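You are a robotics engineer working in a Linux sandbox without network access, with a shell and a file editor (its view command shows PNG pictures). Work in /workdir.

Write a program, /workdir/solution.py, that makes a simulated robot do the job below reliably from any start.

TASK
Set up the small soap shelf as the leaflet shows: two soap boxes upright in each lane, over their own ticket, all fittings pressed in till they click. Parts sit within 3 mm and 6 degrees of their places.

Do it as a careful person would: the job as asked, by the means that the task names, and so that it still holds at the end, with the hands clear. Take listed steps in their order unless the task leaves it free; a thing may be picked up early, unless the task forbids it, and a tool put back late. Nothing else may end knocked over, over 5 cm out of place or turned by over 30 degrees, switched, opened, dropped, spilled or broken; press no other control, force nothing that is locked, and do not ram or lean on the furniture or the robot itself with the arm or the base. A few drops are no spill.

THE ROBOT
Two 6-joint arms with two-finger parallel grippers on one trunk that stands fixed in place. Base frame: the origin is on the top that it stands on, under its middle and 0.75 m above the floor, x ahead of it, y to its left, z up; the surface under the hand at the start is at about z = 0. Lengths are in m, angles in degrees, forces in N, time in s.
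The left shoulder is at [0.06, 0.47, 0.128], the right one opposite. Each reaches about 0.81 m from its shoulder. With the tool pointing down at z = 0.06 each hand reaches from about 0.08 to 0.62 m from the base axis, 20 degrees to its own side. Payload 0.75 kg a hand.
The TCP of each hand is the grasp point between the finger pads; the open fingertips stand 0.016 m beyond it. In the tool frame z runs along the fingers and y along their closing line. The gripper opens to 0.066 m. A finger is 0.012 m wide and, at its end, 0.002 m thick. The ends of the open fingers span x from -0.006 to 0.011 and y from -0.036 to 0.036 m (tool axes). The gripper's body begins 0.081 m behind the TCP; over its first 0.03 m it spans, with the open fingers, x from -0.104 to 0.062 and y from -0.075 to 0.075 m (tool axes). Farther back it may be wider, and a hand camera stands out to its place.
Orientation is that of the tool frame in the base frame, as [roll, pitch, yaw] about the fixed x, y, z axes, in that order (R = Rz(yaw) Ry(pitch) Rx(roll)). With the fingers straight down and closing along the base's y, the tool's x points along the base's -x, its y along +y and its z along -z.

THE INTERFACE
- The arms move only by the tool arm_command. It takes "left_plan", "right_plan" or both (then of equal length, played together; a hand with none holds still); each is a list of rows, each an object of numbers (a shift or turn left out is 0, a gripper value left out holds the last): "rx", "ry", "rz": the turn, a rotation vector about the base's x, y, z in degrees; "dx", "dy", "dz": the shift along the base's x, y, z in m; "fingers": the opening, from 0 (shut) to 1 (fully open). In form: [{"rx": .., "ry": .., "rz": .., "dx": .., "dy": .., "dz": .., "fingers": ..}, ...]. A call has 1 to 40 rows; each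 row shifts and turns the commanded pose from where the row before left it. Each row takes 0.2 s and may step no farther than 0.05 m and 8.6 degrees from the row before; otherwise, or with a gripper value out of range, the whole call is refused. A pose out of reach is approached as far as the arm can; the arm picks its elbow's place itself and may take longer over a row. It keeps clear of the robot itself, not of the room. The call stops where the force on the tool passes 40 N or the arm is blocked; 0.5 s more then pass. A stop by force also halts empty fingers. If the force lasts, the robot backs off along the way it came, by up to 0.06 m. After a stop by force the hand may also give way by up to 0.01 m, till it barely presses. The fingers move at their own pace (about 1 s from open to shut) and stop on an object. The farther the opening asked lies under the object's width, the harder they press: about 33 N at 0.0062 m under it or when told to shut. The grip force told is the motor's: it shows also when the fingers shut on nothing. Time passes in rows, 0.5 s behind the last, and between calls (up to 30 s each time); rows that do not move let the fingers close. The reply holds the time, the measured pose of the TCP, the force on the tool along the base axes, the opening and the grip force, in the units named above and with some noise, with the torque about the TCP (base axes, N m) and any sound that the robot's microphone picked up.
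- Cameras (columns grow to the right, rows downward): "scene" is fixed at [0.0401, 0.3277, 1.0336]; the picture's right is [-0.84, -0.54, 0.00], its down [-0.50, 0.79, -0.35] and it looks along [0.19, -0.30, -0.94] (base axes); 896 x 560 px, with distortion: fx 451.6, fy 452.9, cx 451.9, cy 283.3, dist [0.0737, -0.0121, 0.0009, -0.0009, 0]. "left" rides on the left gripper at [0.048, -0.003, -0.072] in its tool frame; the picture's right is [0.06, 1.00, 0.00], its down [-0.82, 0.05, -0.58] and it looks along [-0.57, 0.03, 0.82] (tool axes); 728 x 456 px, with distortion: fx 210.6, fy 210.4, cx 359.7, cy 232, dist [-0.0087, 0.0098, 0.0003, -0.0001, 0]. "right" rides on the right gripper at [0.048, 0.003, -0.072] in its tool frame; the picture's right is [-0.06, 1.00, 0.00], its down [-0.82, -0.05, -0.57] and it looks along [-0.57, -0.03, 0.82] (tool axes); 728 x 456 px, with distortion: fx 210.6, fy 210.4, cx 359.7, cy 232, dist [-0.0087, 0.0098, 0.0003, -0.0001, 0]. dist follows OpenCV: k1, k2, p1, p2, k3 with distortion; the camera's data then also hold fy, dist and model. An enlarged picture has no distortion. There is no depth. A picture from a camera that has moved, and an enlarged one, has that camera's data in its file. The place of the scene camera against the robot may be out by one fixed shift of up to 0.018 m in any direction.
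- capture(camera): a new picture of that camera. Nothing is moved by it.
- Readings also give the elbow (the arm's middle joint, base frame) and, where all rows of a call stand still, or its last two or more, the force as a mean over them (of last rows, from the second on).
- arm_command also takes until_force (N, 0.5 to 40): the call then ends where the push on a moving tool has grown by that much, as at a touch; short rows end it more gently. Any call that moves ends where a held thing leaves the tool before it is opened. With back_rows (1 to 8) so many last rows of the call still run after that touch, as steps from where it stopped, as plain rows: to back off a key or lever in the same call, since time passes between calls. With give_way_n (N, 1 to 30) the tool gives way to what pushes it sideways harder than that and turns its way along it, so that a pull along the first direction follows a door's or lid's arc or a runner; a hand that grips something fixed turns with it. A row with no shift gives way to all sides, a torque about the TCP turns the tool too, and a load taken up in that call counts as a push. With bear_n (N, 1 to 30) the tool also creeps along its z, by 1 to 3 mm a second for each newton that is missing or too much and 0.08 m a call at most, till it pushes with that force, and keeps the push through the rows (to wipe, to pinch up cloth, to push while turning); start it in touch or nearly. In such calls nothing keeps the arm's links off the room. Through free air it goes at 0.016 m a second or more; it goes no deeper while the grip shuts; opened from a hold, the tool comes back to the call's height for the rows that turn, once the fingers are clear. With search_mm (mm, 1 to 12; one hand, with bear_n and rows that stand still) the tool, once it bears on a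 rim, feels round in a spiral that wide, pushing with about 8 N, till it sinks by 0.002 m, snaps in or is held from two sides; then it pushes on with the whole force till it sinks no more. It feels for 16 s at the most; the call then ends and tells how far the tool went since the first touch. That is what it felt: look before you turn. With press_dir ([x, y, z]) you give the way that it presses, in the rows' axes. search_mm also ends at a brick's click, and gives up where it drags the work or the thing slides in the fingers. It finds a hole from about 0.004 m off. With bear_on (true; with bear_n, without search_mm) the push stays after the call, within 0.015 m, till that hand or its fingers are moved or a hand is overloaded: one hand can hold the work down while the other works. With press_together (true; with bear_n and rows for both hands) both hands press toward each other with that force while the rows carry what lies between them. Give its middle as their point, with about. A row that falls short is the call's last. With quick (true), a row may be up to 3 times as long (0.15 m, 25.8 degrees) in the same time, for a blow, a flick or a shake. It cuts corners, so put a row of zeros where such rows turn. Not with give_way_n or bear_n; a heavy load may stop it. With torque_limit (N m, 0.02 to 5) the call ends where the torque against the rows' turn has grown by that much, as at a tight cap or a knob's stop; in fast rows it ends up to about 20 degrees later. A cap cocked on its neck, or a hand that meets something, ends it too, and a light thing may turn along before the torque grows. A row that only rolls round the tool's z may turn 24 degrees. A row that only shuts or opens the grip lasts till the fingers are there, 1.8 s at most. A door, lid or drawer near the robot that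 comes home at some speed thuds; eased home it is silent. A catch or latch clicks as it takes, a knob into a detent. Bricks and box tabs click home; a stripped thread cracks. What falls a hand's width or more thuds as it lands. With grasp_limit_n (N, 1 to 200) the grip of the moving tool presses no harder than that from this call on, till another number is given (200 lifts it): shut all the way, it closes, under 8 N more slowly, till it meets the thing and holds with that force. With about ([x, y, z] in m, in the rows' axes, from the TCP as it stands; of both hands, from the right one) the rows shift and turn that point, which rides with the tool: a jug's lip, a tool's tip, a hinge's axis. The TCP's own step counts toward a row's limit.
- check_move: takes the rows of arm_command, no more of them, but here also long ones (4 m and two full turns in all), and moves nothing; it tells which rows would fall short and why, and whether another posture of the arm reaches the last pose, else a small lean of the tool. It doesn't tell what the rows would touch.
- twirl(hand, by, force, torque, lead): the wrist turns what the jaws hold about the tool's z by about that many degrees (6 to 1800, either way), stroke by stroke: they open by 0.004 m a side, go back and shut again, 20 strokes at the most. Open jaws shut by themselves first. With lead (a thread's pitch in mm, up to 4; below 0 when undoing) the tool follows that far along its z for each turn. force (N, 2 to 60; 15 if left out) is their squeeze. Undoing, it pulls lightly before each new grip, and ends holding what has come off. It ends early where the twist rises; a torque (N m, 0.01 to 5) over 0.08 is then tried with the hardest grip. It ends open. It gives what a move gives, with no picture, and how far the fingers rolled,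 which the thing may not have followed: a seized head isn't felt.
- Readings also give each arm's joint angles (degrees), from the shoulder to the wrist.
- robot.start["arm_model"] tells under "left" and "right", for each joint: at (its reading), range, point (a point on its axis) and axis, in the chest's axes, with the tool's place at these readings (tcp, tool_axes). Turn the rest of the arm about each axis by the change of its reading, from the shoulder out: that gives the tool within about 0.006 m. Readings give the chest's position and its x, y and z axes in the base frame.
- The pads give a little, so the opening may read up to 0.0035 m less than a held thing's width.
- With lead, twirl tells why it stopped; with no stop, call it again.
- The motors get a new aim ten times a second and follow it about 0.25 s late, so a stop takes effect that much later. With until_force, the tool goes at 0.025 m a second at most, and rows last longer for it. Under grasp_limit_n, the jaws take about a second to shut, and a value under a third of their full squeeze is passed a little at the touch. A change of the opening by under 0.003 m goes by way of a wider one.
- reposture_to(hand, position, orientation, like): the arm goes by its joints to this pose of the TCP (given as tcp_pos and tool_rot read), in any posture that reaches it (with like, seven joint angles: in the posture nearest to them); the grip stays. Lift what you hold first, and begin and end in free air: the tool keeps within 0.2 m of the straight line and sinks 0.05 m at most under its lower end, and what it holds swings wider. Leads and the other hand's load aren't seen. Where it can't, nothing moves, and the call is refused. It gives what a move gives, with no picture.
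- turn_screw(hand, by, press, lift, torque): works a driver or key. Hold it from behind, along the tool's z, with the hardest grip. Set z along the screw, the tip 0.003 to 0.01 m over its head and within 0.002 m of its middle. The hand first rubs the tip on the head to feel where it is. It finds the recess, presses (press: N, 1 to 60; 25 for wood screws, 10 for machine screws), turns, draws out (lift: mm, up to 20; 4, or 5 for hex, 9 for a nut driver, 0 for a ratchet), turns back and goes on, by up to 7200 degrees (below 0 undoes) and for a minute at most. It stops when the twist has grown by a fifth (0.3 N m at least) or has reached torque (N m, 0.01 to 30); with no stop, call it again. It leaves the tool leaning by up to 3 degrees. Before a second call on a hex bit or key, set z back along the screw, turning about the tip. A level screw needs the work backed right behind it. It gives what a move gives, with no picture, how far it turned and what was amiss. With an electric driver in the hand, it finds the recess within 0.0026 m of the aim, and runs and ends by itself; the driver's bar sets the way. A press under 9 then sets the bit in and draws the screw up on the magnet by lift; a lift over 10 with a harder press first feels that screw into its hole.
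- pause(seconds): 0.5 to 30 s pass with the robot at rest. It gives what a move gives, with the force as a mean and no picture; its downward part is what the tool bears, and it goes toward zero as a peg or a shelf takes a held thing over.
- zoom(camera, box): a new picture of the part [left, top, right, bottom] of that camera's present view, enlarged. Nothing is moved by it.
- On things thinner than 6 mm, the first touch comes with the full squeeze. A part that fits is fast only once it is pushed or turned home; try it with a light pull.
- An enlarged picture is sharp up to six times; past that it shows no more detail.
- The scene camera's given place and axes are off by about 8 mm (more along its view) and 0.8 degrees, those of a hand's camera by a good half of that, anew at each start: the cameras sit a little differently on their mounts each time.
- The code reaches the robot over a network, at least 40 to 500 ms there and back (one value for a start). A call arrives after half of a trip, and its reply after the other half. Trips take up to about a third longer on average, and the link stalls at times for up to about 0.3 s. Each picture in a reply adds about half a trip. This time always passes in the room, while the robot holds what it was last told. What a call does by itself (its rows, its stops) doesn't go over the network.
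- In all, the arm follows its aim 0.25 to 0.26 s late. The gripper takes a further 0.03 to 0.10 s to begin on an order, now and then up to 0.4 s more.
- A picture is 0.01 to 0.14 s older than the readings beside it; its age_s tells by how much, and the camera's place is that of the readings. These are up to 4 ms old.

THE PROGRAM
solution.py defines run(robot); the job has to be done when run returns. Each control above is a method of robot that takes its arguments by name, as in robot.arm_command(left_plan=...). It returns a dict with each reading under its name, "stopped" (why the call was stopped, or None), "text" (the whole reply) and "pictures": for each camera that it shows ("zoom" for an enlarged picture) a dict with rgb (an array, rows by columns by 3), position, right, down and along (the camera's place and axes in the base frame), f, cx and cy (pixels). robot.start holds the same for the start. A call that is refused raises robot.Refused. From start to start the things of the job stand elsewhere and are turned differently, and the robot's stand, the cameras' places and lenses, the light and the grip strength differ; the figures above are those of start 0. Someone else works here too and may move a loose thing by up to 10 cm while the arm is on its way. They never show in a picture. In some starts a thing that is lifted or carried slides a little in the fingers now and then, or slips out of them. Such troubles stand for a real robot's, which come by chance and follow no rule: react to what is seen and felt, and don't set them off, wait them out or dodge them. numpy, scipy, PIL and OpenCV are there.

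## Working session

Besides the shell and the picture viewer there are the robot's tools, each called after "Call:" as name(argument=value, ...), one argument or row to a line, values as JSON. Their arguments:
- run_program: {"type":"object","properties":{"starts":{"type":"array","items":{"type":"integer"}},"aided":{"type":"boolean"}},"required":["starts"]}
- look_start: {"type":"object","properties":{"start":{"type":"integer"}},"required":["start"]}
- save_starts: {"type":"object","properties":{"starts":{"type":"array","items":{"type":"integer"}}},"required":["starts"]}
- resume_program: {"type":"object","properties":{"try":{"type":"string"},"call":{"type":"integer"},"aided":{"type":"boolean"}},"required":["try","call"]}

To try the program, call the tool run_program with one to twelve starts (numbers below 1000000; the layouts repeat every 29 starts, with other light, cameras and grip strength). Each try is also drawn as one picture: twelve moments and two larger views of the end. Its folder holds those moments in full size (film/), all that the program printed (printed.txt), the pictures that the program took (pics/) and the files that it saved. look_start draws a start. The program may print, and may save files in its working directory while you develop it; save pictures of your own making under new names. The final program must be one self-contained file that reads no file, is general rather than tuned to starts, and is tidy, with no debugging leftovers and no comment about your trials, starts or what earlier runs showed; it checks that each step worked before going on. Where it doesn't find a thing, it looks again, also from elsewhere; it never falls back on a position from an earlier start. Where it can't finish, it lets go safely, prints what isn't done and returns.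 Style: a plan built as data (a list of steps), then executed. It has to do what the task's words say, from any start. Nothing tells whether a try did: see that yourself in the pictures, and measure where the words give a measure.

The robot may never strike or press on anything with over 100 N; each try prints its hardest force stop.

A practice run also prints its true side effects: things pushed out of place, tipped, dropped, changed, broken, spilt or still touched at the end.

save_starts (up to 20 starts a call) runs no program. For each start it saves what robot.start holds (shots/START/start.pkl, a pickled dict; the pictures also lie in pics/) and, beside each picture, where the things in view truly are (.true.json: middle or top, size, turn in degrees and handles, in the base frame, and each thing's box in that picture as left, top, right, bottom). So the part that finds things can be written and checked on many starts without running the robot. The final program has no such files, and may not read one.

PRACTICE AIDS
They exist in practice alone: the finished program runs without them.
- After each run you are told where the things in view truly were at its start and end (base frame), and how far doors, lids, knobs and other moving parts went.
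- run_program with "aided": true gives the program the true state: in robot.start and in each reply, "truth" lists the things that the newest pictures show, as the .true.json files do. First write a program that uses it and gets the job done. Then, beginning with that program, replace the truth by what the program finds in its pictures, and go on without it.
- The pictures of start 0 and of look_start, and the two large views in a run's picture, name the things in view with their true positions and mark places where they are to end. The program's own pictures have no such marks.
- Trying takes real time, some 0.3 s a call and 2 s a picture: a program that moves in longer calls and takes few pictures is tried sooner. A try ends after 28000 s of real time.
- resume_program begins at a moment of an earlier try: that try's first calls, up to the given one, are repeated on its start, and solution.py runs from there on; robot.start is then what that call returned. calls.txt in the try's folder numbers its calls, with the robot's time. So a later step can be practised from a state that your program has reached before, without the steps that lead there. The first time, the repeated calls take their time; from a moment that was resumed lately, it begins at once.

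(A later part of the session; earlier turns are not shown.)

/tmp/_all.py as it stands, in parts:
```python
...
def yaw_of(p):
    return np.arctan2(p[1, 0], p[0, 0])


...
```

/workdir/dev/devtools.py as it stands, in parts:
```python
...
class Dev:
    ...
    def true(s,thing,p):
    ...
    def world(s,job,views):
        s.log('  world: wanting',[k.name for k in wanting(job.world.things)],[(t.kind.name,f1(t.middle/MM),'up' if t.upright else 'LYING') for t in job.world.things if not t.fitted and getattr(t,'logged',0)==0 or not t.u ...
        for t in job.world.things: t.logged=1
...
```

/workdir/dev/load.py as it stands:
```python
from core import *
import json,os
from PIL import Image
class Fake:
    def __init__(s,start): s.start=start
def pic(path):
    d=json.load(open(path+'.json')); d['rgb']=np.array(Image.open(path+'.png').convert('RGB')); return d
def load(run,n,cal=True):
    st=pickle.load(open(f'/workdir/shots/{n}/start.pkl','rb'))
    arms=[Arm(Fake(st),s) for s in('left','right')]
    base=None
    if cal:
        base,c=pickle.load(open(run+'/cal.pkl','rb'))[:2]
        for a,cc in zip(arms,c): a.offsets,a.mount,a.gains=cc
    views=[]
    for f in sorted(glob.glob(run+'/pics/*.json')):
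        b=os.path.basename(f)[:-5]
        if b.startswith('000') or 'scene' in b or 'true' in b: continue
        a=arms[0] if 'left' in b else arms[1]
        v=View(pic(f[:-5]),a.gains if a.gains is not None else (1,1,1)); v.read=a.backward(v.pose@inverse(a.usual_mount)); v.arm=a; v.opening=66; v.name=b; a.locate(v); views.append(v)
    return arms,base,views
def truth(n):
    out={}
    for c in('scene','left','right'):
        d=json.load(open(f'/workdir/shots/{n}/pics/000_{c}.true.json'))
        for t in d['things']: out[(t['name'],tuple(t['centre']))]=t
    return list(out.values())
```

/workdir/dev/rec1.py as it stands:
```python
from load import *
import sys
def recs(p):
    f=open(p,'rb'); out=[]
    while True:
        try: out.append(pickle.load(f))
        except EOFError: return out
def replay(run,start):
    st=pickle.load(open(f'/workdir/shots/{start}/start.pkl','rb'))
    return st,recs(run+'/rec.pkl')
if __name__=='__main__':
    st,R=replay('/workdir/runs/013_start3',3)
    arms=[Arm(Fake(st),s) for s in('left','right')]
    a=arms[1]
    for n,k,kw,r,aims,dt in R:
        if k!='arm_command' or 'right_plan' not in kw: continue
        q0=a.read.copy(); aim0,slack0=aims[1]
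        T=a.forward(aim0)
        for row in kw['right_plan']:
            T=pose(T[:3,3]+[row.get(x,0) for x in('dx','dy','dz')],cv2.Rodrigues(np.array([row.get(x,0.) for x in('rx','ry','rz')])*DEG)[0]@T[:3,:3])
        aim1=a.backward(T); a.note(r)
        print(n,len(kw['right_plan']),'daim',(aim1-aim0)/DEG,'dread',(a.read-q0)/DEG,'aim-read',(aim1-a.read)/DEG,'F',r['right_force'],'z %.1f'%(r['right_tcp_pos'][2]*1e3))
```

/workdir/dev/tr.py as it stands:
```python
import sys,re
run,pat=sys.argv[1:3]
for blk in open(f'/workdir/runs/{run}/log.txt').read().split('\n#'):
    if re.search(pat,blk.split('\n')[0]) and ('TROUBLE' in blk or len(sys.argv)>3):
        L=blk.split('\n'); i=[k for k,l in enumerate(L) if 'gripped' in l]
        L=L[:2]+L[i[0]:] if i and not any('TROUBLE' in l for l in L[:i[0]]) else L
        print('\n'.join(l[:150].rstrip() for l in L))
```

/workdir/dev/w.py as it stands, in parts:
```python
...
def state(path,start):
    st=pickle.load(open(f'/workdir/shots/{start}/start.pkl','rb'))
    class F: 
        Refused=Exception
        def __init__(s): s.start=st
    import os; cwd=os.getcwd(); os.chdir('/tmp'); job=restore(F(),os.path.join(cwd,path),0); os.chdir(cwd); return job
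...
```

```bash
cd /workdir; cat src/d_arm.py
```

```text
# ---------------------------------------------------------------- an arm

class Trouble(Exception):
    """Something did not go as it should; the step is tried again."""


class NoWay(Trouble):
    """A move cannot be made, and was not begun."""


SHOULDER = np.array([0.06, 0.47, 0.128])
UPPER_ARM, FOREARM, HAND = np.array([0.05955, 0, 0.3]), 0.3, 0.1997
TOOL_AXES = rot_y(np.pi / 2)
LOWEST = np.array([-25, -45, 26, -100, 15, -168]) * DEG
HIGHEST = np.array([140, 66, 165, 100, 120, 168]) * DEG
STIFFNESS = np.array([43, 265, 227, 10, 37, 10])                  # N m per radian
FULL_OPENING, FINGERTIP = 66, 16                                  # mm
TIPS = np.array([3.75, 0, FINGERTIP]) * MM                        # their middle, in the tool's frame
CAMERA = np.array([47.6, 0, -72.3]) * MM
PARKED = np.array([12, -8, 84, 0, 104, 0]) * DEG
BODY = [block(both(26), both(76), (-116, -81)), block((26, 64), both(12), (-98, -70)),
        block((-104, -26), both(32), (-150, -81)), block(both(38), both(38), (-235, -116))]


def finger(opening, side, grow=0.0):
    sections = ((FINGERTIP + grow, -1.5, 9, 0, 2), (-34, -18.5, 20, 4, 23), (-56, -27, 24, 6, 29),
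                (-81, -22, 18, 8, 29))
    return Solid([(x, side * (opening / 2 + y), z) for z, back, front, inner, outer in sections
                  for x in (back - grow, front + grow) for y in (inner - grow, outer + grow)])


@functools.lru_cache(None)
def fingers(opening, grow=0.0):
    return Shape([finger(opening, side, grow) for side in (-1, 1)], spacing=4 * MM)


@functools.lru_cache(None)
def gripper(opening):
    return Shape(fingers(opening).solids + BODY, spacing=5 * MM)


def pointing_down(yaw, tilt=0.0, lean=0.0):
    """Tool axes with the camera facing yaw, and the fingers tilted that way and leant aside."""
    return rot_z(yaw) @ rot_y(-tilt) @ rot_x(lean) @ np.diag([-1.0, 1, -1])


def dead_band(q):
    """The motor aims at which weight and friction leave an arm at rest: their middle and half range."""
    lever = UPPER_ARM[2] * math.sin(q[1] + 0.2) + FOREARM * math.sin(q[1] + q[2])
    return (q - np.array([0, 3.8 * lever, 0, 0, 0, 0]) * DEG,
            np.array([0.15, 0.23 + 1.8 * lever, 0.42, 0.1, 0.18, 0.13]) * DEG)


class Arm:
    """Joint angles here are true ones: the readings plus the offsets that calibration finds."""

    def __init__(self, robot, side):
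        self.robot, self.side = robot, side
        self.sign = 1 if side == "right" else -1
        self.shoulder = SHOULDER * [1, -self.sign, 1]
        self.usual_mount = flat(0, 0, 0.06 * self.sign) @ pose(CAMERA, rot_z(np.pi / 2) @ rot_x(-35.1 * DEG))
        self.mount, self.offsets = self.usual_mount, np.zeros(6)
        self.mounts_told = []       # how far from the usual one each picture has it, by the noisy readings
        self.gains = np.ones(3)
        self.clicks = []            # what it has heard: "snap" as a fitting takes, "pop" as one lets go
        self.looked = []            # the postures in which it has taken a look round
        self.note(robot.start)
        self.aim = dead_band(self.read)[0]

    # kinematics

    def elbow(self, q):
        """The elbow's axis, and the corner where the upper arm bends towards it."""
        turn = rot_z(self.sign * q[0]) @ rot_y(q[1])
        return self.shoulder + turn @ UPPER_ARM, self.shoulder + turn[:, 2] * UPPER_ARM[2]

    def forward(self, q):
        turn = rot_z(self.sign * q[0]) @ rot_y(q[1])
        elbow = self.shoulder + turn @ UPPER_ARM
        turn = turn @ rot_y(q[2] - np.pi / 2)
        wrist = elbow + turn[:, 0] * FOREARM
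        turn = turn @ rot_x(self.sign * q[3]) @ rot_y(q[4]) @ rot_x(self.sign * q[5])
        return pose(wrist + turn[:, 0] * HAND, turn @ TOOL_AXES)

    def backward(self, tool):
        axes = tool[:3, :3] @ TOOL_AXES.T
        x, y, z = tool[:3, 3] - axes[:, 0] * HAND - self.shoulder
        upper, bend = math.hypot(*UPPER_ARM[::2]), math.atan2(*UPPER_ARM[::2])
        far = min(max(math.sqrt(x * x + y * y + z * z), 0.02), upper + FOREARM - 1e-9)
        shoulder = (math.atan2(math.hypot(x, y), z) - bend
                    - math.acos((upper ** 2 + far ** 2 - FOREARM ** 2) / (2 * upper * far)))
        elbow = bend + math.acos((far ** 2 - upper ** 2 - FOREARM ** 2) / (2 * upper * FOREARM))
        waist = math.atan2(y, x)
        m = (rot_z(waist) @ rot_y(shoulder + elbow - np.pi / 2)).T @ axes
        return np.array([self.sign * waist, shoulder, elbow, self.sign * math.atan2(m[1, 0], -m[2, 0]),
                         math.acos(min(m[0, 0], 1)), self.sign * math.atan2(m[0, 1], m[0, 2])])

    def spare(self, q):
        """How far a posture is from the nearest joint limit; below zero beyond it."""
        read = q - self.offsets
        return min((read - LOWEST).min(), (HIGHEST - read).min())

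    def posture(self, tool):
        q = self.backward(tool)
        if self.spare(q) < -5 * DEG:
            raise Trouble(f"out of the {self.side} arm's reach")
        return q

    def jacobian(self, q):
        here = self.forward(q)
        moved = [self.forward(q + step) for step in np.eye(6) * 1e-5]
        return np.array([np.r_[m[:3, 3] - here[:3, 3], turn_between(here, m)] for m in moved]).T / 1e-5

    def sparing(self, q, shoulder):
        """A posture with the shoulder left at an angle, if a slight tilt of the fingers makes up for it."""
        axis = rot_z(self.sign * q[0])[:, 1]
        rates = np.linalg.solve(self.jacobian(q), np.r_[np.cross(self.forward(q)[:3, 2] * 0.02, axis), axis])
        return q + rates * (shoulder - q[1]) / rates[1] if abs(shoulder - q[1]) < abs(rates[1]) * DEG else q

    # readings

    def note(self, reply):
        self.reply = reply
        turn = Rotation.from_euler("xyz", reply[self.side + "_tool_rot"], degrees=True)
        self.read = self.backward(pose(reply[self.side + "_tcp_pos"], turn.as_matrix()))
        self.force = np.array(reply[self.side + "_force"])
        self.opening = reply[self.side + "_gripper_width"] / MM
        self.clicks += re.findall("snap|pop", reply.get("text", "").partition("heard:")[2])

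    @property
    def clicked(self):
        return self.clicks[-1:] == ["snap"]

    @property
    def joints(self):
        return self.read + self.offsets

    @property
    def tool(self):
        return self.forward(self.joints)

    def look(self):
        view = View(self.robot.capture(camera=self.side)["pictures"][self.side], self.gains)
        self.mounts_told.append(to_twist(inverse(self.forward(self.read) @ self.usual_mount) @ view.pose))
        told = self.usual_mount @ from_twist(np.median(self.mounts_told, 0))
        view.read = self.read = self.backward(view.pose @ inverse(told))
        view.arm, view.opening = self, self.opening
        self.locate(view)
        return view

    def locate(self, view):
        """Give a picture its true pose, and blind it where the fingers are."""
        view.tool = self.forward(view.read + self.offsets)
        view.pose = view.tool @ self.mount
        grow = 5.0 if self.mount is self.usual_mount else 1.5
        view.blind = view.empty | (view.paint([(fingers(round(view.opening), grow), view.tool)]) > 0)

    # moves

    def rows(self, aims, pace):
        rows, last = [], self.forward(self.aim)
        for begin, end in zip([self.aim] + aims, aims):
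            for count in itertools.count(max(1, int(np.abs(end - begin).max() / (12 * DEG)))):
                poses = [last] + [self.forward(begin + (end - begin) * (k + 1) / count)
                                  for k in range(count)]
                steps = np.array([np.r_[b[:3, 3] - a[:3, 3], turn_between(a, b) / DEG]
                                  for a, b in zip(poses, poses[1:])])
                if (np.linalg.norm(steps[:, :3], axis=1).max() <= pace
                        and np.linalg.norm(steps[:, 3:], axis=1).max() <= 8.4):
                    break
            rows += [dict(zip(("dx", "dy", "dz", "rx", "ry", "rz"), map(float, s))) for s in steps]
            last = poses[-1]
        return rows

    def command(self, rows):
        for first in range(0, len(rows), 40):
            self.note(self.robot.arm_command(**{self.side + "_plan": rows[first:first + 40]}))
            if self.reply["stopped"]:
                self.aim = self.read
                raise Trouble(self.reply["stopped"].partition(";")[0])

    def go(self, path, opening=None, pace=0.04, touching=False):
        """Move through some postures, aiming each joint as far beyond them as its friction needs."""
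        at, aims = self.read, []
        middle, half = dead_band(at)
        slack = np.clip((self.aim - middle) / half, -1, 1)
        for q in path:
            shoulder = at[1] + self.offsets[1]
            if (q[1] - shoulder) * slack[1] < 0 and not touching:
                q = self.sparing(q, shoulder)
            step = q - self.offsets - at
            moves = np.abs(step) > 0.08 * DEG
            at, slack = at + step * moves, np.where(moves, np.sign(step), slack)
            middle, half = dead_band(at)
            aims.append(middle + half * slack)
        rows = self.rows(aims, pace) + [{"dz": 0.0}] * (3 if pace > 0.03 else 1)
        if opening is not None:
            rows[0]["fingers"] = opening / FULL_OPENING
        self.command(rows)
        self.aim = aims[-1] if touching else aims[-1] + 0.6 * (self.read - at)

    def leaning(self, force):
        """The change of aim that adds a force on what the hand touches."""
        return np.dot(force, self.jacobian(self.joints)[:3]) / STIFFNESS

    def push(self, tool, force):
        """Aim for a pose with all friction taken up, and so far beyond as to press straight down."""
        middle, half = dead_band(self.posture(tool) - self.offsets)
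        lean = self.leaning((0, 0, -force))
        aim = middle + half * np.sign(lean.round(4)) + lean
        self.command(self.rows([aim], 0.004))
        self.aim = aim

    def wiggle(self, force):
        """Lean to all sides in turn, which works a part down a chamfer that it is stuck on."""
        aims = [self.aim + self.leaning((x, y, 0)) for x, y in arc((0, 0), force, 0, 315, 8)]
        self.command(self.rows(aims + [self.aim], 0.015))

    def relax(self, force=0.0):
        """Stop pushing, but for a little force straight down, without moving."""
        middle, half = dead_band(self.read)
        aim = np.clip(self.aim, middle - half, middle + half) + self.leaning((0, 0, -force))
        self.command(self.rows([aim], 0.01))
        self.aim = aim

    def release(self, opening):
        """Open the fingers just as the last of the push fades."""
        aim = dead_band(self.read)[0]
        self.command(self.rows([aim], 0.04) + [{"fingers": opening / FULL_OPENING}])
        self.aim = aim

    def line(self, *goals, start=None):
        """The postures along straight lines through some tool poses."""
        path, last = [], self.tool if start is None else start
        for goal in goals:
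            count = int(apart(last, goal)[0] / 0.02) + 1
            path += [self.posture(between(last, goal, (k + 1) / count)) for k in range(count)]
            last = goal
        return path

    def set_fingers(self, opening):
        self.command([{"fingers": opening / FULL_OPENING}])
```

```bash
cd /workdir/dev; grep -n "TROUBLE\|world:\|^#" ../runs/047_start67/log.txt | head -40; cat > t91.py <<'E'
from w import *
for s in ('state81','state479'):
    job=state(f'../runs/047_start67/{s}.pkl',67%29)
    for t in job.world.loose:
        if t.kind is STOP: print(s,t.kind.name,np.round(t.middle*1000),np.round(np.degrees(yaw_of(t.pose))))
import json
for f in glob.glob('../shots/9/pics/*.true.json'):
    for t in json.load(open(f)) if isinstance(json.load(open(f)),list) else json.load(open(f))['things']:
        if 'stop' in t['name']: print(f,t)
E
python3 t91.py; ls ../shots
```

```text
1:#1 call 81 t=141 the divider at -126, 14 mm on the base left final from [335.8 453.5 23.0] tips (0, 0, 18) slant 0/0
17:#2 call 100 t=230 the divider at -42, 14 mm on the base left final from [219.1 152.2 23.0] tips (0, 0, 18) slant 0/0
31:#3 call 116 t=260 the divider at 42, 14 mm on the base left final from [236.0 381.3 23.0] tips (0, 0, 18) slant 0/0
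46:#4 call 133 t=290 the divider at 126, 14 mm on the base left final from [512.5 492.0 23.0] tips (0, 0, 18) slant 5/5
61:#5 call 150 t=321 the front fence at -84, -36 mm on the base left final from [216.3 496.9 13.5] tips (0, 0, 11) slant 5/5
76:#6 call 167 t=356 the front fence at 0, -36 mm on the base left final from [445.6 390.4 13.5] tips (0, 0, 11) slant 5/5
91:#7 call 184 t=395 the front fence at 84, -36 mm on the base left final from [398.2 632.9 13.5] tips (0, 0, 11) slant 10/10
105:#8 call 200 t=203 the lavender box at -84, -18 mm on the base right RELAY to [260.0 -20.0 0.0] from [124.4 -248.3 25.9] tips (0, 0, 30) slant 5/5
118:#9 call 218 t=435 the lavender box at -84, -18 mm on the base left final from [260.0 -20.0 25.9] tips (0, 0, 30) slant 0/0
142:#10 call 246 t=468 the olive box at 0, -18 mm on the base right RELAY to [140.0 100.0 0.0] from [272.6 -250.9 25.9] tips (0, 0, 30) slant 10/10
144:  TROUBLE at call 249: the olive box is not where it was; open 65.9 tips [272.3 -251.3 74.6]
145:  world: wanting [] [('olive box', '[369.0 -245.9 25.9]', 'up')]
146:#11 call 259 t=542 the olive box at 0, -18 mm on the base right RELAY to [140.0 140.0 0.0] from [497.7 -57.6 25.9] tips (0, 0, 30) slant 20/20
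159:#12 call 276 t=516 the olive box at 0, -18 mm on the base left final from [140.0 140.0 25.9] tips (0, 0, 30) slant 5/5
183:#13 call 304 t=626 the orange box at 84, -18 mm on the base left final from [150.4 -32.1 25.9] tips (0, 0, 30) slant 0/0
214:#14 call 337 t=589 the lavender box at -84, 13.5 mm on the base right RELAY to [140.0 -60.0 0.0] from [345.8 -146.6 25.9] tips (0, 0, 30) slant 0/0
227:#15 call 355 t=680 the lavender box at -84, 13.5 mm on the base left final from [140.0 -60.0 25.9] tips (0, 0, 38) slant 0/12
249:#16 call 384 t=714 the olive box at 0, 13.5 mm on the base right RELAY to [140.0 140.0 0.0] from [369.0 -245.9 25.9] tips (-12, 0, 30) slant 20/20
262:#17 call 402 t=765 the olive box at 0, 13.5 mm on the base left final from [140.0 140.0 25.9] tips (0, 0, 38) slant 0/12
284:#18 call 431 t=842 the orange box at 84, 13.5 mm on the base left final from [249.4 -100.3 25.9] tips (0, 0, 38) slant 20/23
327:#19 call 479 t=914 the back stop at -84, 44.4 mm on the base left final from [359.5 360.9 28.0] tips (0, 7.5, 29) slant 0/0
343:#20 call 496 t=945 the back stop at 0, 44.4 mm on the base left final from [596.3 618.8 28.0] tips (0, 7.5, 29) slant 5/5
359:  TROUBLE at call 514: no back stop can be brought to its place; open 14.1 tips [448.3 171.9 87.0]
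360:  world: wanting [] []
361:  TROUBLE at call 524: no back stop can be brought to its place; open 65.9 tips [564.3 509.1 170.0]
362:  world: wanting [] []
363:  TROUBLE at call 534: no back stop can be brought to its place; open 65.9 tips [610.6 452.9 184.3]
364:  world: wanting [] []
365:  TROUBLE at call 544: no back stop can be brought to its place; open 65.9 tips [573.2 481.2 157.8]
366:  world: wanting [] []
367:  TROUBLE at call 554: no back stop can be brought to its place; open 65.9 tips [632.3 485.1 190.2]
368:  world: wanting [] []
369:  TROUBLE at call 564: no back stop can be brought to its place; open 65.9 tips [553.2 448.6 165.2]
370:  world: wanting [] []
371:  TROUBLE at call 574: no back stop can be brought to its place; open 65.9 tips [569.2 377.5 160.1]
372:  world: wanting [] []
373:  TROUBLE at call 584: no back stop can be brought to its place; open 65.9 tips [572.9 480.0 160.4]
374:  world: wanting [] []
375:  TROUBLE at call 594: no back stop can be brought to its place; open 65.9 tips [632.7 485.3 190.0]
376:  world: wanting [] []
state81 back stop [359. 361.  28.] -3.0
state81 back stop [596. 619.  28.] -18.0
state81 back stop [700. 456.  28.] -96.0
state479 back stop [359. 361.  28.] -3.0
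state479 back stop [596. 619.  28.] -18.0
state479 back stop [700. 456.  28.] -96.0
../shots/9/pics/000_scene.true.json {'name': 'back stop', 'centre': [0.359, 0.359, 0.028], 'size': [0.044, 0.028, 0.056], 'yaw': -5.0, 'tilt': 0, 'foot_top_z': [0.0, 0.056], 'box': [391, 200, 411, 221]}
../shots/9/pics/000_scene.true.json {'name': 'back stop', 'centre': [0.597, 0.614, 0.028], 'size': [0.044, 0.028, 0.056], 'yaw': -20.0, 'tilt': 0, 'foot_top_z': [0.0, 0.056], 'box': [414, 103, 429, 116]}
../shots/9/pics/000_right.true.json {'name': 'back stop', 'centre': [0.359, 0.359, 0.028], 'size': [0.044, 0.028, 0.056], 'yaw': -5.0, 'tilt': 0, 'foot_top_z': [0.0, 0.056], 'box': [666, 89, 765, 147]}
../shots/9/pics/000_right.true.json {'name': 'back stop', 'centre': [0.597, 0.614, 0.028], 'size': [0.044, 0.028, 0.056], 'yaw': -20.0, 'tilt': 0, 'foot_top_z': [0.0, 0.056]}
../shots/9/pics/000_left.true.json {'name': 'back stop', 'centre': [0.359, 0.359, 0.028], 'size': [0.044, 0.028, 0.056], 'yaw': -5.0, 'tilt': 0, 'foot_top_z': [0.0, 0.056], 'box': [402, 145, 431, 186]}
../shots/9/pics/000_left.true.json {'name': 'back stop', 'centre': [0.597, 0.614, 0.028], 'size': [0.044, 0.028, 0.056], 'yaw': -20.0, 'tilt': 0, 'foot_top_z': [0.0, 0.056]}
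0
1
10
11
12
13
14
15
16
17
18
19
2
3
39
4
42
45
47
5
6
7
8
9
```

```bash
cd /workdir/dev; python3 -c "
import pickle
st=pickle.load(open('../shots/9/start.pkl','rb'))
for j in st['arm_model']['left']['joints'] if isinstance(st['arm_model']['left'],dict) and 'joints' in st['arm_model']['left'] else st['arm_model']['left']: print(j)
"; python3 tr.py 047_start66 flag | cut -c1-220 | tail -70
```

```text
at
range
point
axis
slides
tcp
tool_axes
25 call 584 t=1021 the flag at 134, -65 mm on the base right RELAY to [140.0 100.0 0.0] from [430.4 -423.2 51.9] tips (0, 0, 10) slant 40/40
  seen 0.97 172 [0.3 0.5 -0.4 -0.7 0.2 -0.5] | no truth
  gripped 18.9 of 20 F 29.8
  held 0.73 96 [-0.3 -0.1 -8.2 3.7 0.2 0.5] open 18.7 | no truth
  TROUBLE at call 594: the flag has slid in the fingers; open 18.7 tips [140.6 98.7 105.8]
  held 0.74 98 [0.0 0.1 0.0 0.1 -0.1 0.2] open 18.7 | no truth
    at [0.2 0.2 3.5] [-0.1 0.2 0.1] F [-0.8 1.1 2.1]
    at [-0.5 1.0 0.1] [0.1 -0.1 0.1] F [1.5 0.2 2.0]
    at [-1.1 0.5 0.5] [0.1 0.1 0.2] F [-1.1 1.2 1.3]
    at [-0.6 0.1 -2.0] [-0.2 -0.0 -0.3] F [-3.3 1.6 6.7]
    at [-0.3 0.3 -2.4] [-0.0 -0.0 -0.2] F [-2.6 -0.2 11.1]
    at [-0.3 0.3 -2.3] [-0.0 -0.0 -0.2] F [-2.1 2.6 9.0]
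    at [-0.3 0.3 -2.2] [-0.0 -0.1 -0.3] F [-0.4 -0.3 -0.1] released
26 call 605 t=1069 the flag at 134, -65 mm on the base right final from [140.0 100.0 51.9] tips (0, 0, 24) slant 15/15
  seen 0.37 58 [11.7 20.7 -0.0 -0.0 0.2 6.0] | no truth
  TROUBLE at call 607: the flag is not where it was; open 65.7 tips [138.9 100.6 122.6]
  world: wanting [] [('flag', '[190.6 62.2 6.6]', 'LYING')]
29 call 653 t=1141 the flag at 134, -65 mm on the base right final from [140.0 100.0 51.9] tips (0, 0, 24) slant 15/15
  seen 0.00 0 [-26.3 5.6 0.0 0.0 0.0 -15.0] | no truth
  TROUBLE at call 656: the flag is not where it was; open 65.9 tips [142.3 99.5 123.7]
  world: wanting [] [('flag', '[327.4 204.7 6.6]', 'LYING')]
30 call 666 t=1181 the flag at 134, -65 mm on the base left RELAY to [140.0 100.0 0.0] from [327.4 204.7 6.6] tips (0, 0, 10) slant 56/40
  seen 0.35 33 [-1.7 -0.8 -1.2 0.0 9.3 -0.5] | no truth
  TROUBLE at call 669: the flag is not where it was; open 65.9 tips [286.6 194.0 56.6]
  world: wanting [] [('flag', '[326.8 204.8 6.6]', 'LYING')]
31 call 679 t=1251 the flag at 134, -65 mm on the base left RELAY to [140.0 100.0 0.0] from [326.8 204.8 6.6] tips (0, 0, 10) slant 56/40
  seen 0.31 30 [-3.8 -0.4 -2.7 -0.6 14.2 -1.2] | no truth
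  TROUBLE at call 682: the flag is not where it was; open 65.9 tips [286.7 197.0 54.8]
  world: wanting [] [('flag', '[327.7 204.8 6.6]', 'LYING')]
32 call 692 t=1302 the flag at 134, -65 mm on the base left RELAY to [140.0 100.0 0.0] from [327.7 204.8 6.6] tips (0, 0, 10) slant 56/40
  seen 0.33 31 [-2.4 -0.3 -3.7 -0.9 12.5 -1.2] | no truth
  TROUBLE at call 694: the flag is not where it was; open 65.9 tips [286.2 194.8 57.0]
  world: wanting [] [('flag', '[328.1 204.7 6.6]', 'LYING')]
33 call 704 t=1349 the flag at 134, -65 mm on the base left RELAY to [140.0 100.0 0.0] from [328.1 204.7 6.6] tips (0, 0, 10) slant 56/40
  seen 0.26 25 [-3.6 -1.0 -4.7 -0.5 13.8 -0.6] | no truth
  TROUBLE at call 707: the flag is not where it was; open 65.9 tips [287.0 195.2 57.9]
  world: wanting [] [('flag', '[327.8 204.6 6.6]', 'LYING')]
34 call 717 t=1395 the flag at 134, -65 mm on the base left RELAY to [140.0 100.0 0.0] from [327.8 204.6 6.6] tips (0, 0, 10) slant 56/40
  seen 0.32 31 [-3.6 -0.6 -2.9 -0.3 14.4 -1.0] | no truth
  TROUBLE at call 719: the flag is not where it was; open 65.9 tips [287.2 198.9 56.2]
  world: wanting [] [('flag', '[327.5 205.4 6.6]', 'LYING')]
35 call 729 t=1443 the flag at 134, -65 mm on the base left RELAY to [140.0 100.0 0.0] from [327.5 205.4 6.6] tips (0, 0, 10) slant 56/40
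  seen 0.31 30 [-5.1 -1.3 -4.5 -0.2 16.2 -1.0] | no truth
  TROUBLE at call 731: the flag is not where it was; open 65.9 tips [286.9 197.9 56.9]
  world: wanting [] [('flag', '[326.8 204.3 6.6]', 'LYING')]
```

```bash
cd /workdir/dev; cat devtools.py; cat mkres.sh; cat whole.py
```

```text
from load import *
import core,time
KIND={k.name:k for k in KINDS}
def tw(a,b): return to_twist(inverse(a)@b)/[MM,MM,MM,DEG,DEG,DEG]
def f1(a): return '['+' '.join('%.1f'%x for x in a)+']'
def slant(T): return round(np.degrees(np.arccos(min(1,-T[2,2]))))
class Dev:
    job=None; n=0; f=None; frame=np.eye(4); truth=None; tbase=None
    def true(s,thing,p):
        if not s.truth: return ''
        T=s.truth['things'] if isinstance(s.truth,dict) else s.truth
        for t in T:
            if 'base' in t['name']: s.tbase=flat(*t['centre'][:2],t['yaw']*DEG)
        if s.tbase is None: return ''
        p=s.tbase@inverse(s.job.world.base)@p; m=apply(p,thing.kind.shape.middle)
        T=[t for t in T if thing.kind.name.split()[-1] in t['name']]
        if not T: return ' | no truth'
        t=min(T,key=lambda t:np.linalg.norm(m-t['centre']))
        if np.linalg.norm(m-t['centre'])>.04: return ' | far'
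        return f" | true-mine {f1((t['centre']-m)@p[:3,:3]/MM)} yaw {((t['yaw']-yaw_of(p)/DEG+90)%(180 if thing.kind.two_faced else 360)-90):.1f} tilt {t['tilt']} vs {np.degrees(np.arccos(min(1,p[2,2]))):.1f}"
    def log(s,*a):
        if s.f is None: s.f=open('log.txt','w')
        print(*a,file=s.f,flush=True)
    def save(s,tag,img): cv2.imwrite(f'v{s.n:02d}{tag}.jpg',img[:,:,::-1])
    def move(s,job,step,m):
        s.n+=1; s.job=job; s.frame=job.world.base
        s.log(f'#{s.n} call {s.calls()} t={m.arm.reply["t"]:.0f} {step} {m.arm.side} {"final" if m.step else "RELAY to "+f1(m.way[-1][:3,3]/MM)} from {f1(m.thing.middle/MM)} tips {m.hold.grip.tips} slant {slant(m.thing.pose@m.hold.tool)}/{slant(m.way[-1]@m.hold.tool)}')
        s.dump(job)
        for t in job.world.things: t.logged=1
    def calls(s): return getattr(s.job.arms[0].robot,'n','?')
    def dump(s,job):
        w=job.world
        pickle.dump(dict(base=w.base,arms=[(a.offsets,a.mount,a.gains,a.aim,a.mounts_told) for a in job.arms],things=[(t.kind.name,t.pose,t.fitted) for t in w.things],room=[x.corners for x in w.room.solids],clutter=w.clutter.astype('f4'),done=[PLAN.index(d) for d in job.done]),open(f'state{s.calls()}.pkl','wb'))
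    def seen(s,view,job,thing,fit):
        s.log(f'  seen {fit.support:.2f} {fit.count} {f1(tw(thing.pose,fit.pose))}'+s.true(thing,fit.pose)); s.save('a',draw(view,thing.kind.traces,fit.pose,job.world.near(thing.middle,thing)))
    def held(s,view,load,fit):
        pickle.dump(dict(side=load.arm.side,kind=load.thing.kind.name,pose=load.pose,tool=view.tool,cam=view.pose,opening=view.opening,gains=load.arm.gains,truth=s.truth,base=s.job.world.base,grip=(load.grip.axis,load.grip.tips),rgb=cv2.imencode('.png',np.uint8(np.clip(view.raw*view.balance+.5,0,255)))[1],focal=view.focal,centre=view.centre,empty=np.packbits(view.empty)),open(f'held{s.calls()}.pkl','wb'))
        s.log(f'  held {fit.support:.2f} {fit.count} {f1(tw(view.tool@load.pose,fit.pose))} open {load.arm.opening:.1f}'+s.true(load.thing,fit.pose)); s.img=draw(view,load.thing.kind.traces,fit.pose); s.save('b',s.img)
    def base(s,view,job,traces,fit):
        at=np.eye(4); at[:3,3]=apply(inverse(job.world.base),view.tool[:3,3])*(1,1,0)
        s.log(f'  base {fit.support:.2f} {fit.count} {f1(tw(job.world.base@at,fit.pose@at))}'); s.save('b',draw(view,lambda eye:traces,fit.pose,(),img=s.img,col=(255,0,255)))
    def moved(s,arm,tool,heard=''):
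        R=s.frame[:3,:3]; s.log(f'    at {f1((apply(arm.tool,TIPS)-apply(tool,TIPS))@R/MM)} {f1(turn_between(tool,arm.tool)@R/DEG)} F {f1(arm.force@R)} {heard.strip()}')
    def world(s,job,views):
        s.log('  world: wanting',[k.name for k in wanting(job.world.things)],[(t.kind.name,f1(t.middle/MM),'up' if t.upright else 'LYING') for t in job.world.things if not t.fitted and getattr(t,'logged',0)==0 or not t.upright])
        for t in job.world.things: t.logged=1
    def trouble(s,job,t):
        s.log(f'  TROUBLE at call {s.calls()}: {t}; open {job.busy.opening:.1f} tips {f1(apply(job.busy.tool,TIPS)/MM)}')
        if getattr(s,'stop',0): raise SystemExit
    def gripped(s,arm,grip): s.log(f'  gripped {arm.opening:.1f} of {grip.width} F {arm.reply[arm.side+"_grip_force"]}')
    def check(s,view,job,thing,seen):
        s.log(f'  check {seen:.2f}'+s.true(thing,thing.pose)); s.save('c',draw(view,thing.kind.traces,thing.pose,job.world.near(thing.middle,thing)))
DEV=core.DEV=Dev()
class Counted:
    def __init__(s,robot,n=0): s.r=robot; s.n=n; s.start=robot.start; s.Refused=robot.Refused; s.rec=open('rec.pkl','wb')
    def __getattr__(s,k):
        def call(**kw):
            s.n+=1; t0=time.time(); r=getattr(s.r,k)(**kw)
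            pickle.dump((s.n,k,kw,{a:b for a,b in r.items() if a not in('pictures','text')},[(a.aim,) for a in DEV.job.arms] if DEV.job else 0,time.time()-t0),s.rec); s.rec.flush()
            if r.get('truth'): DEV.truth=r['truth']
            if 'heard' in r['text'] or r['stopped']: DEV.log('    >> call',s.n,k,(r['stopped'] or '')[:90],r['text'].partition('heard')[2].strip().split('\n')[0])
            return r
        return call
def restore(robot,path,n):
    d=pickle.load(open(path,'rb')); robot.start.setdefault('pictures',{})
    for side in('left','right'): robot.start['pictures'].setdefault(side,{'rgb':np.zeros((4,4,3),'u1')})
    job=Job(Counted(robot,n)); w=job.world; w.base=d['base']
    for a,c in zip(job.arms,d['arms']):
        a.offsets,a.mount,a.gains=c[:3]; a.mounts_told=c[4] if len(c)>4 else [np.zeros(6)]*999
        if len(c)>3 and abs(c[3]-a.aim).max()<2*DEG: a.aim=c[3]
        elif n: print('aim differs',a.side,(c[3]-a.aim)/DEG)
    w.things=[Thing(KIND[k],p,f) for k,p,f in d['things']]; w.room=Shape([Solid(c/MM) for c in d['room']],12*MM); w.clutter=d['clutter']; job.focus=w.base[:3,3]; job.done=[PLAN[i] for i in d['done']]
    DEV.job=job
    return job
Dev.tumbled=lambda s,t,sc:sc>.62 and s.log('    tumbled',t.kind.name,f1(t.middle/MM),f1(t.pose[2,:3]),round(sc,2))
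#!/bin/bash
# mkres.sh RUN CALL NSTEPS
cat > /workdir/solution.py <<X
import sys; sys.path.insert(0,'/workdir/dev')
from w import *
def run(robot):
    job=restore(robot,'/workdir/runs/$1/state$2.pkl',$2)
    for step in [s for s in PLAN if s not in job.done][:$3]: job.carry_out(step)
    job.let_go()
X
import sys; sys.path.insert(0,'/workdir/dev')
from devtools import *
def run(robot):
    init=Job.__init__
    def spy(s,r): init(s,r); DEV.job=s
    Job.__init__=spy
    core.run(Counted(robot)); print('cpu',round(time.process_time()))
```

```bash
cd /workdir/dev; awk '/^#25 /,0' ../runs/047_start66/log.txt | cut -c1-200 | grep -v "inspect" | awk '!/^#3[0-5] /' | sed -n 1,175p | grep -v "not where it was\|^  world.*32[678]"; cat ../runs/047_start66/printed.txt | tail -20
```

```text
#25 call 584 t=1021 the flag at 134, -65 mm on the base right RELAY to [140.0 100.0 0.0] from [430.4 -423.2 51.9] tips (0, 0, 10) slant 40/40
  seen 0.97 172 [0.3 0.5 -0.4 -0.7 0.2 -0.5] | no truth
    at [-0.8 -0.1 0.7] [0.3 -0.1 -0.3] F [-1.0 1.4 2.3] 
    at [-0.6 0.6 -0.0] [0.2 -0.0 -0.1] F [-0.3 0.9 2.2] 
    at [-0.2 -0.3 -0.8] [-0.1 0.0 0.4] F [-0.6 0.5 1.8] 
  gripped 18.9 of 20 F 29.8
  held 0.73 96 [-0.3 -0.1 -8.2 3.7 0.2 0.5] open 18.7 | no truth
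  TROUBLE at call 594: the flag has slid in the fingers; open 18.7 tips [140.6 98.7 105.8]
  held 0.74 98 [0.0 0.1 0.0 0.1 -0.1 0.2] open 18.7 | no truth
    at [0.2 0.2 3.5] [-0.1 0.2 0.1] F [-0.8 1.1 2.1] 
    at [-0.5 1.0 0.1] [0.1 -0.1 0.1] F [1.5 0.2 2.0] 
    at [-1.1 0.5 0.5] [0.1 0.1 0.2] F [-1.1 1.2 1.3] 
    at [-0.6 0.1 -2.0] [-0.2 -0.0 -0.3] F [-3.3 1.6 6.7] 
    at [-0.3 0.3 -2.4] [-0.0 -0.0 -0.2] F [-2.6 -0.2 11.1] 
    at [-0.3 0.3 -2.3] [-0.0 -0.0 -0.2] F [-2.1 2.6 9.0] 
    at [-0.3 0.3 -2.2] [-0.0 -0.1 -0.3] F [-0.4 -0.3 -0.1] released
#26 call 605 t=1069 the flag at 134, -65 mm on the base right final from [140.0 100.0 51.9] tips (0, 0, 24) slant 15/15
  seen 0.37 58 [11.7 20.7 -0.0 -0.0 0.2 6.0] | no truth
  world: wanting [] [('flag', '[190.6 62.2 6.6]', 'LYING')]
#27 call 617 t=1089 the flag at 134, -65 mm on the base right RELAY to [121.7 -212.1 11.7] from [190.6 62.2 6.6] tips (0, 0, 10) slant 6/6
  seen 0.98 207 [-0.3 -1.1 0.6 0.0 0.1 0.4] | no truth
    at [-0.4 0.9 1.9] [0.4 1.0 -0.1] F [-9.8 3.7 0.5] 
    at [0.6 0.4 0.2] [0.0 0.2 0.0] F [-0.8 -0.5 1.3] 
    at [-0.7 0.9 1.3] [-0.0 0.3 -0.1] F [-2.2 0.3 1.9] 
  gripped 18.9 of 20 F 30.2
  held 0.99 155 [-0.3 -1.3 -0.3 -0.7 0.3 -0.5] open 18.9 | no truth
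    at [-0.2 0.2 0.0] [0.3 0.3 0.1] F [-1.5 -0.5 2.3] 
    at [1.1 -0.6 -0.5] [-0.1 -0.4 0.2] F [0.1 -0.4 2.2] 
    at [-0.1 0.2 -1.1] [-0.1 0.1 -0.0] F [-0.4 -0.7 3.3] 
    at [-0.1 0.3 -1.2] [-0.1 0.1 -0.0] F [-2.2 -0.8 4.0] 
    at [-0.0 0.3 -1.4] [-0.1 0.1 -0.0] F [-0.9 -0.1 4.5] 
    at [-0.0 0.6 -1.4] [0.0 0.0 -0.0] F [-0.0 -0.6 -1.1] released
#28 call 634 t=963 the flag at 134, -65 mm on the base left RELAY to [140.0 100.0 0.0] from [147.5 -167.3 6.6] tips (0, 0, 10) slant 56/40
  seen 0.96 88 [0.3 -1.1 0.1 -0.5 0.0 0.2] | no truth
    at [-1.5 -0.2 -0.8] [-0.1 -0.2 -0.2] F [2.0 1.1 1.7] 
    at [-0.1 -0.6 -0.3] [-0.2 0.4 0.3] F [-7.9 -1.1 2.5] 
    at [-0.1 -0.9 0.4] [0.0 -0.3 0.1] F [2.2 0.9 1.0] 
  gripped 18.9 of 20 F 29.9
  held 1.00 43 [0.1 -0.5 -1.1 1.1 -0.3 -0.0] open 18.9 | no truth
    at [-0.2 0.5 -0.3] [-0.4 -0.0 -0.0] F [1.0 -1.0 2.5] 
    at [0.1 0.7 0.4] [0.1 0.1 0.1] F [0.8 -0.8 2.4] 
    at [-0.0 0.8 -0.4] [0.1 0.1 0.1] F [0.8 -0.3 2.2] 
    at [-2.0 0.3 -2.4] [-0.2 0.3 0.1] F [1.5 -1.3 0.6] 
    at [-2.8 -0.2 -3.0] [-0.4 0.4 0.5] F [-0.1 0.6 6.2] 
    at [-2.8 -0.2 -3.0] [-0.4 0.3 0.5] F [-0.3 -1.5 6.8] 
    at [-2.2 0.3 -2.6] [-0.3 0.2 0.5] F [-0.2 0.0 0.3] released
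#29 call 653 t=1141 the flag at 134, -65 mm on the base right final from [140.0 100.0 51.9] tips (0, 0, 24) slant 15/15
  seen 0.00 0 [-26.3 5.6 0.0 0.0 0.0 -15.0] | no truth
  seen 0.35 33 [-1.7 -0.8 -1.2 0.0 9.3 -0.5] | no truth
  seen 0.31 30 [-3.8 -0.4 -2.7 -0.6 14.2 -1.2] | no truth
  seen 0.33 31 [-2.4 -0.3 -3.7 -0.9 12.5 -1.2] | no truth
  seen 0.26 25 [-3.6 -1.0 -4.7 -0.5 13.8 -0.6] | no truth
  seen 0.32 31 [-3.6 -0.6 -2.9 -0.3 14.4 -1.0] | no truth
  seen 0.31 30 [-5.1 -1.3 -4.5 -0.2 16.2 -1.0] | no truth
#36 call 741 t=1490 the flag at 134, -65 mm on the base left RELAY to [140.0 100.0 0.0] from [326.8 204.3 6.6] tips (0, 0, 10) slant 56/40
  seen 0.58 53 [0.0 -0.9 -0.2 -0.6 0.8 -0.2] | no truth
    at [0.4 1.1 0.6] [0.1 -0.2 -0.1] F [0.9 1.4 1.9] 
    at [-0.3 0.9 0.8] [0.2 -0.2 -0.2] F [1.3 1.0 1.8] 
    at [-0.0 0.6 0.7] [0.1 0.1 0.2] F [0.8 0.7 1.2] 
  gripped 18.9 of 20 F 29.9
  held 1.00 45 [0.1 -1.2 -1.1 1.1 -0.3 0.1] open 18.9 | no truth
    at [-0.9 0.7 0.6] [-0.3 0.4 0.0] F [1.4 0.4 2.5] 
    at [0.6 0.5 -0.5] [0.2 0.1 -0.0] F [0.8 0.2 1.5] 
    at [-0.0 -0.2 -0.5] [0.2 0.1 -0.0] F [2.1 -0.3 3.1] 
    at [-1.7 -1.3 -2.3] [-0.5 0.0 0.5] F [0.7 -0.5 1.2] 
    at [-2.2 -1.2 -2.6] [-0.5 0.0 0.6] F [1.6 -0.6 8.1] 
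    at [-2.2 -1.2 -2.6] [-0.5 -0.1 0.6] F [0.8 -1.3 8.4] 
    at [-1.9 -1.4 -2.5] [-0.6 -0.2 0.7] F [-2.0 0.9 0.7] released
#37 call 759 t=1227 the flag at 134, -65 mm on the base right final from [140.0 100.0 51.9] tips (0, 0, 24) slant 15/15
  seen 0.87 129 [-0.2 2.6 -0.1 0.3 -0.4 6.0] | no truth
    at [0.6 1.5 3.5] [-0.1 0.3 0.1] F [-1.9 -1.0 2.2] 
    at [0.4 0.2 -0.2] [0.1 -0.3 0.1] F [-1.1 0.5 2.2] 
    at [-0.5 -0.1 0.9] [0.1 0.0 0.3] F [-0.8 0.1 2.7] 
  gripped 4.8 of 6 F 30.3
  held 0.66 74 [-0.7 0.2 -0.1 1.8 0.5 -1.0] open 4.8 | no truth
  base 0.65 256 [-0.7 -1.4 -0.4 -0.4 0.2 -0.1]
    at [0.4 -1.3 0.1] [-0.1 -0.1 -0.0] F [-0.8 1.0 2.7] 
    at [-0.6 0.3 -0.2] [0.3 0.1 0.1] F [1.8 -2.1 -0.1] 
    at [0.6 -0.7 0.7] [-0.2 -0.1 -0.0] F [-0.2 -0.1 3.0] 
    at [0.1 0.7 4.7] [-0.1 0.2 -0.3] F [4.8 -2.5 19.0] 
    >> call 775 arm_command  : snap
    wiggle
    at [1.1 0.9 -0.5] [-0.1 0.2 -0.4] F [1.6 0.3 5.7] 
    at [1.0 0.9 -0.5] [0.0 0.2 -0.4] F [-0.2 0.0 9.4] 
    at [0.7 1.0 -0.4] [0.0 0.3 -0.4] F [-0.8 0.6 0.0] released
At the back stop at 84, 44.4 mm on the base: the back stop has slid in the fingers.
At the flag at 134, -65 mm on the base: the flag has slid in the fingers.
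At the flag at 134, -65 mm on the base: the flag is not where it was.
At the flag at 134, -65 mm on the base: the flag is not where it was.
At the flag at 134, -65 mm on the base: the flag is not where it was.
At the flag at 134, -65 mm on the base: the flag is not where it was.
At the flag at 134, -65 mm on the base: the flag is not where it was.
At the flag at 134, -65 mm on the base: the flag is not where it was.
At the flag at 134, -65 mm on the base: the flag is not where it was.
At the flag at 134, -65 mm on the base: the flag is not where it was.
20 of 20 parts are in place.
cpu 300
```

```bash
cd /workdir/runs/047_start66; python3 -c "
import cv2,numpy as np
ims=[cv2.imread(f) for f in ['v25a.jpg','v25b.jpg','v26a.jpg','v27a.jpg','v27b.jpg','v28a.jpg']]
ims=[cv2.resize(i,(728,456)) if i is not None else np.zeros((456,728,3),'u1') for i in ims]
cv2.imwrite('/tmp/m.jpg',np.vstack([np.hstack(ims[k:k+2]) for k in (0,2,4)]))"
```

```text
(no output)
```

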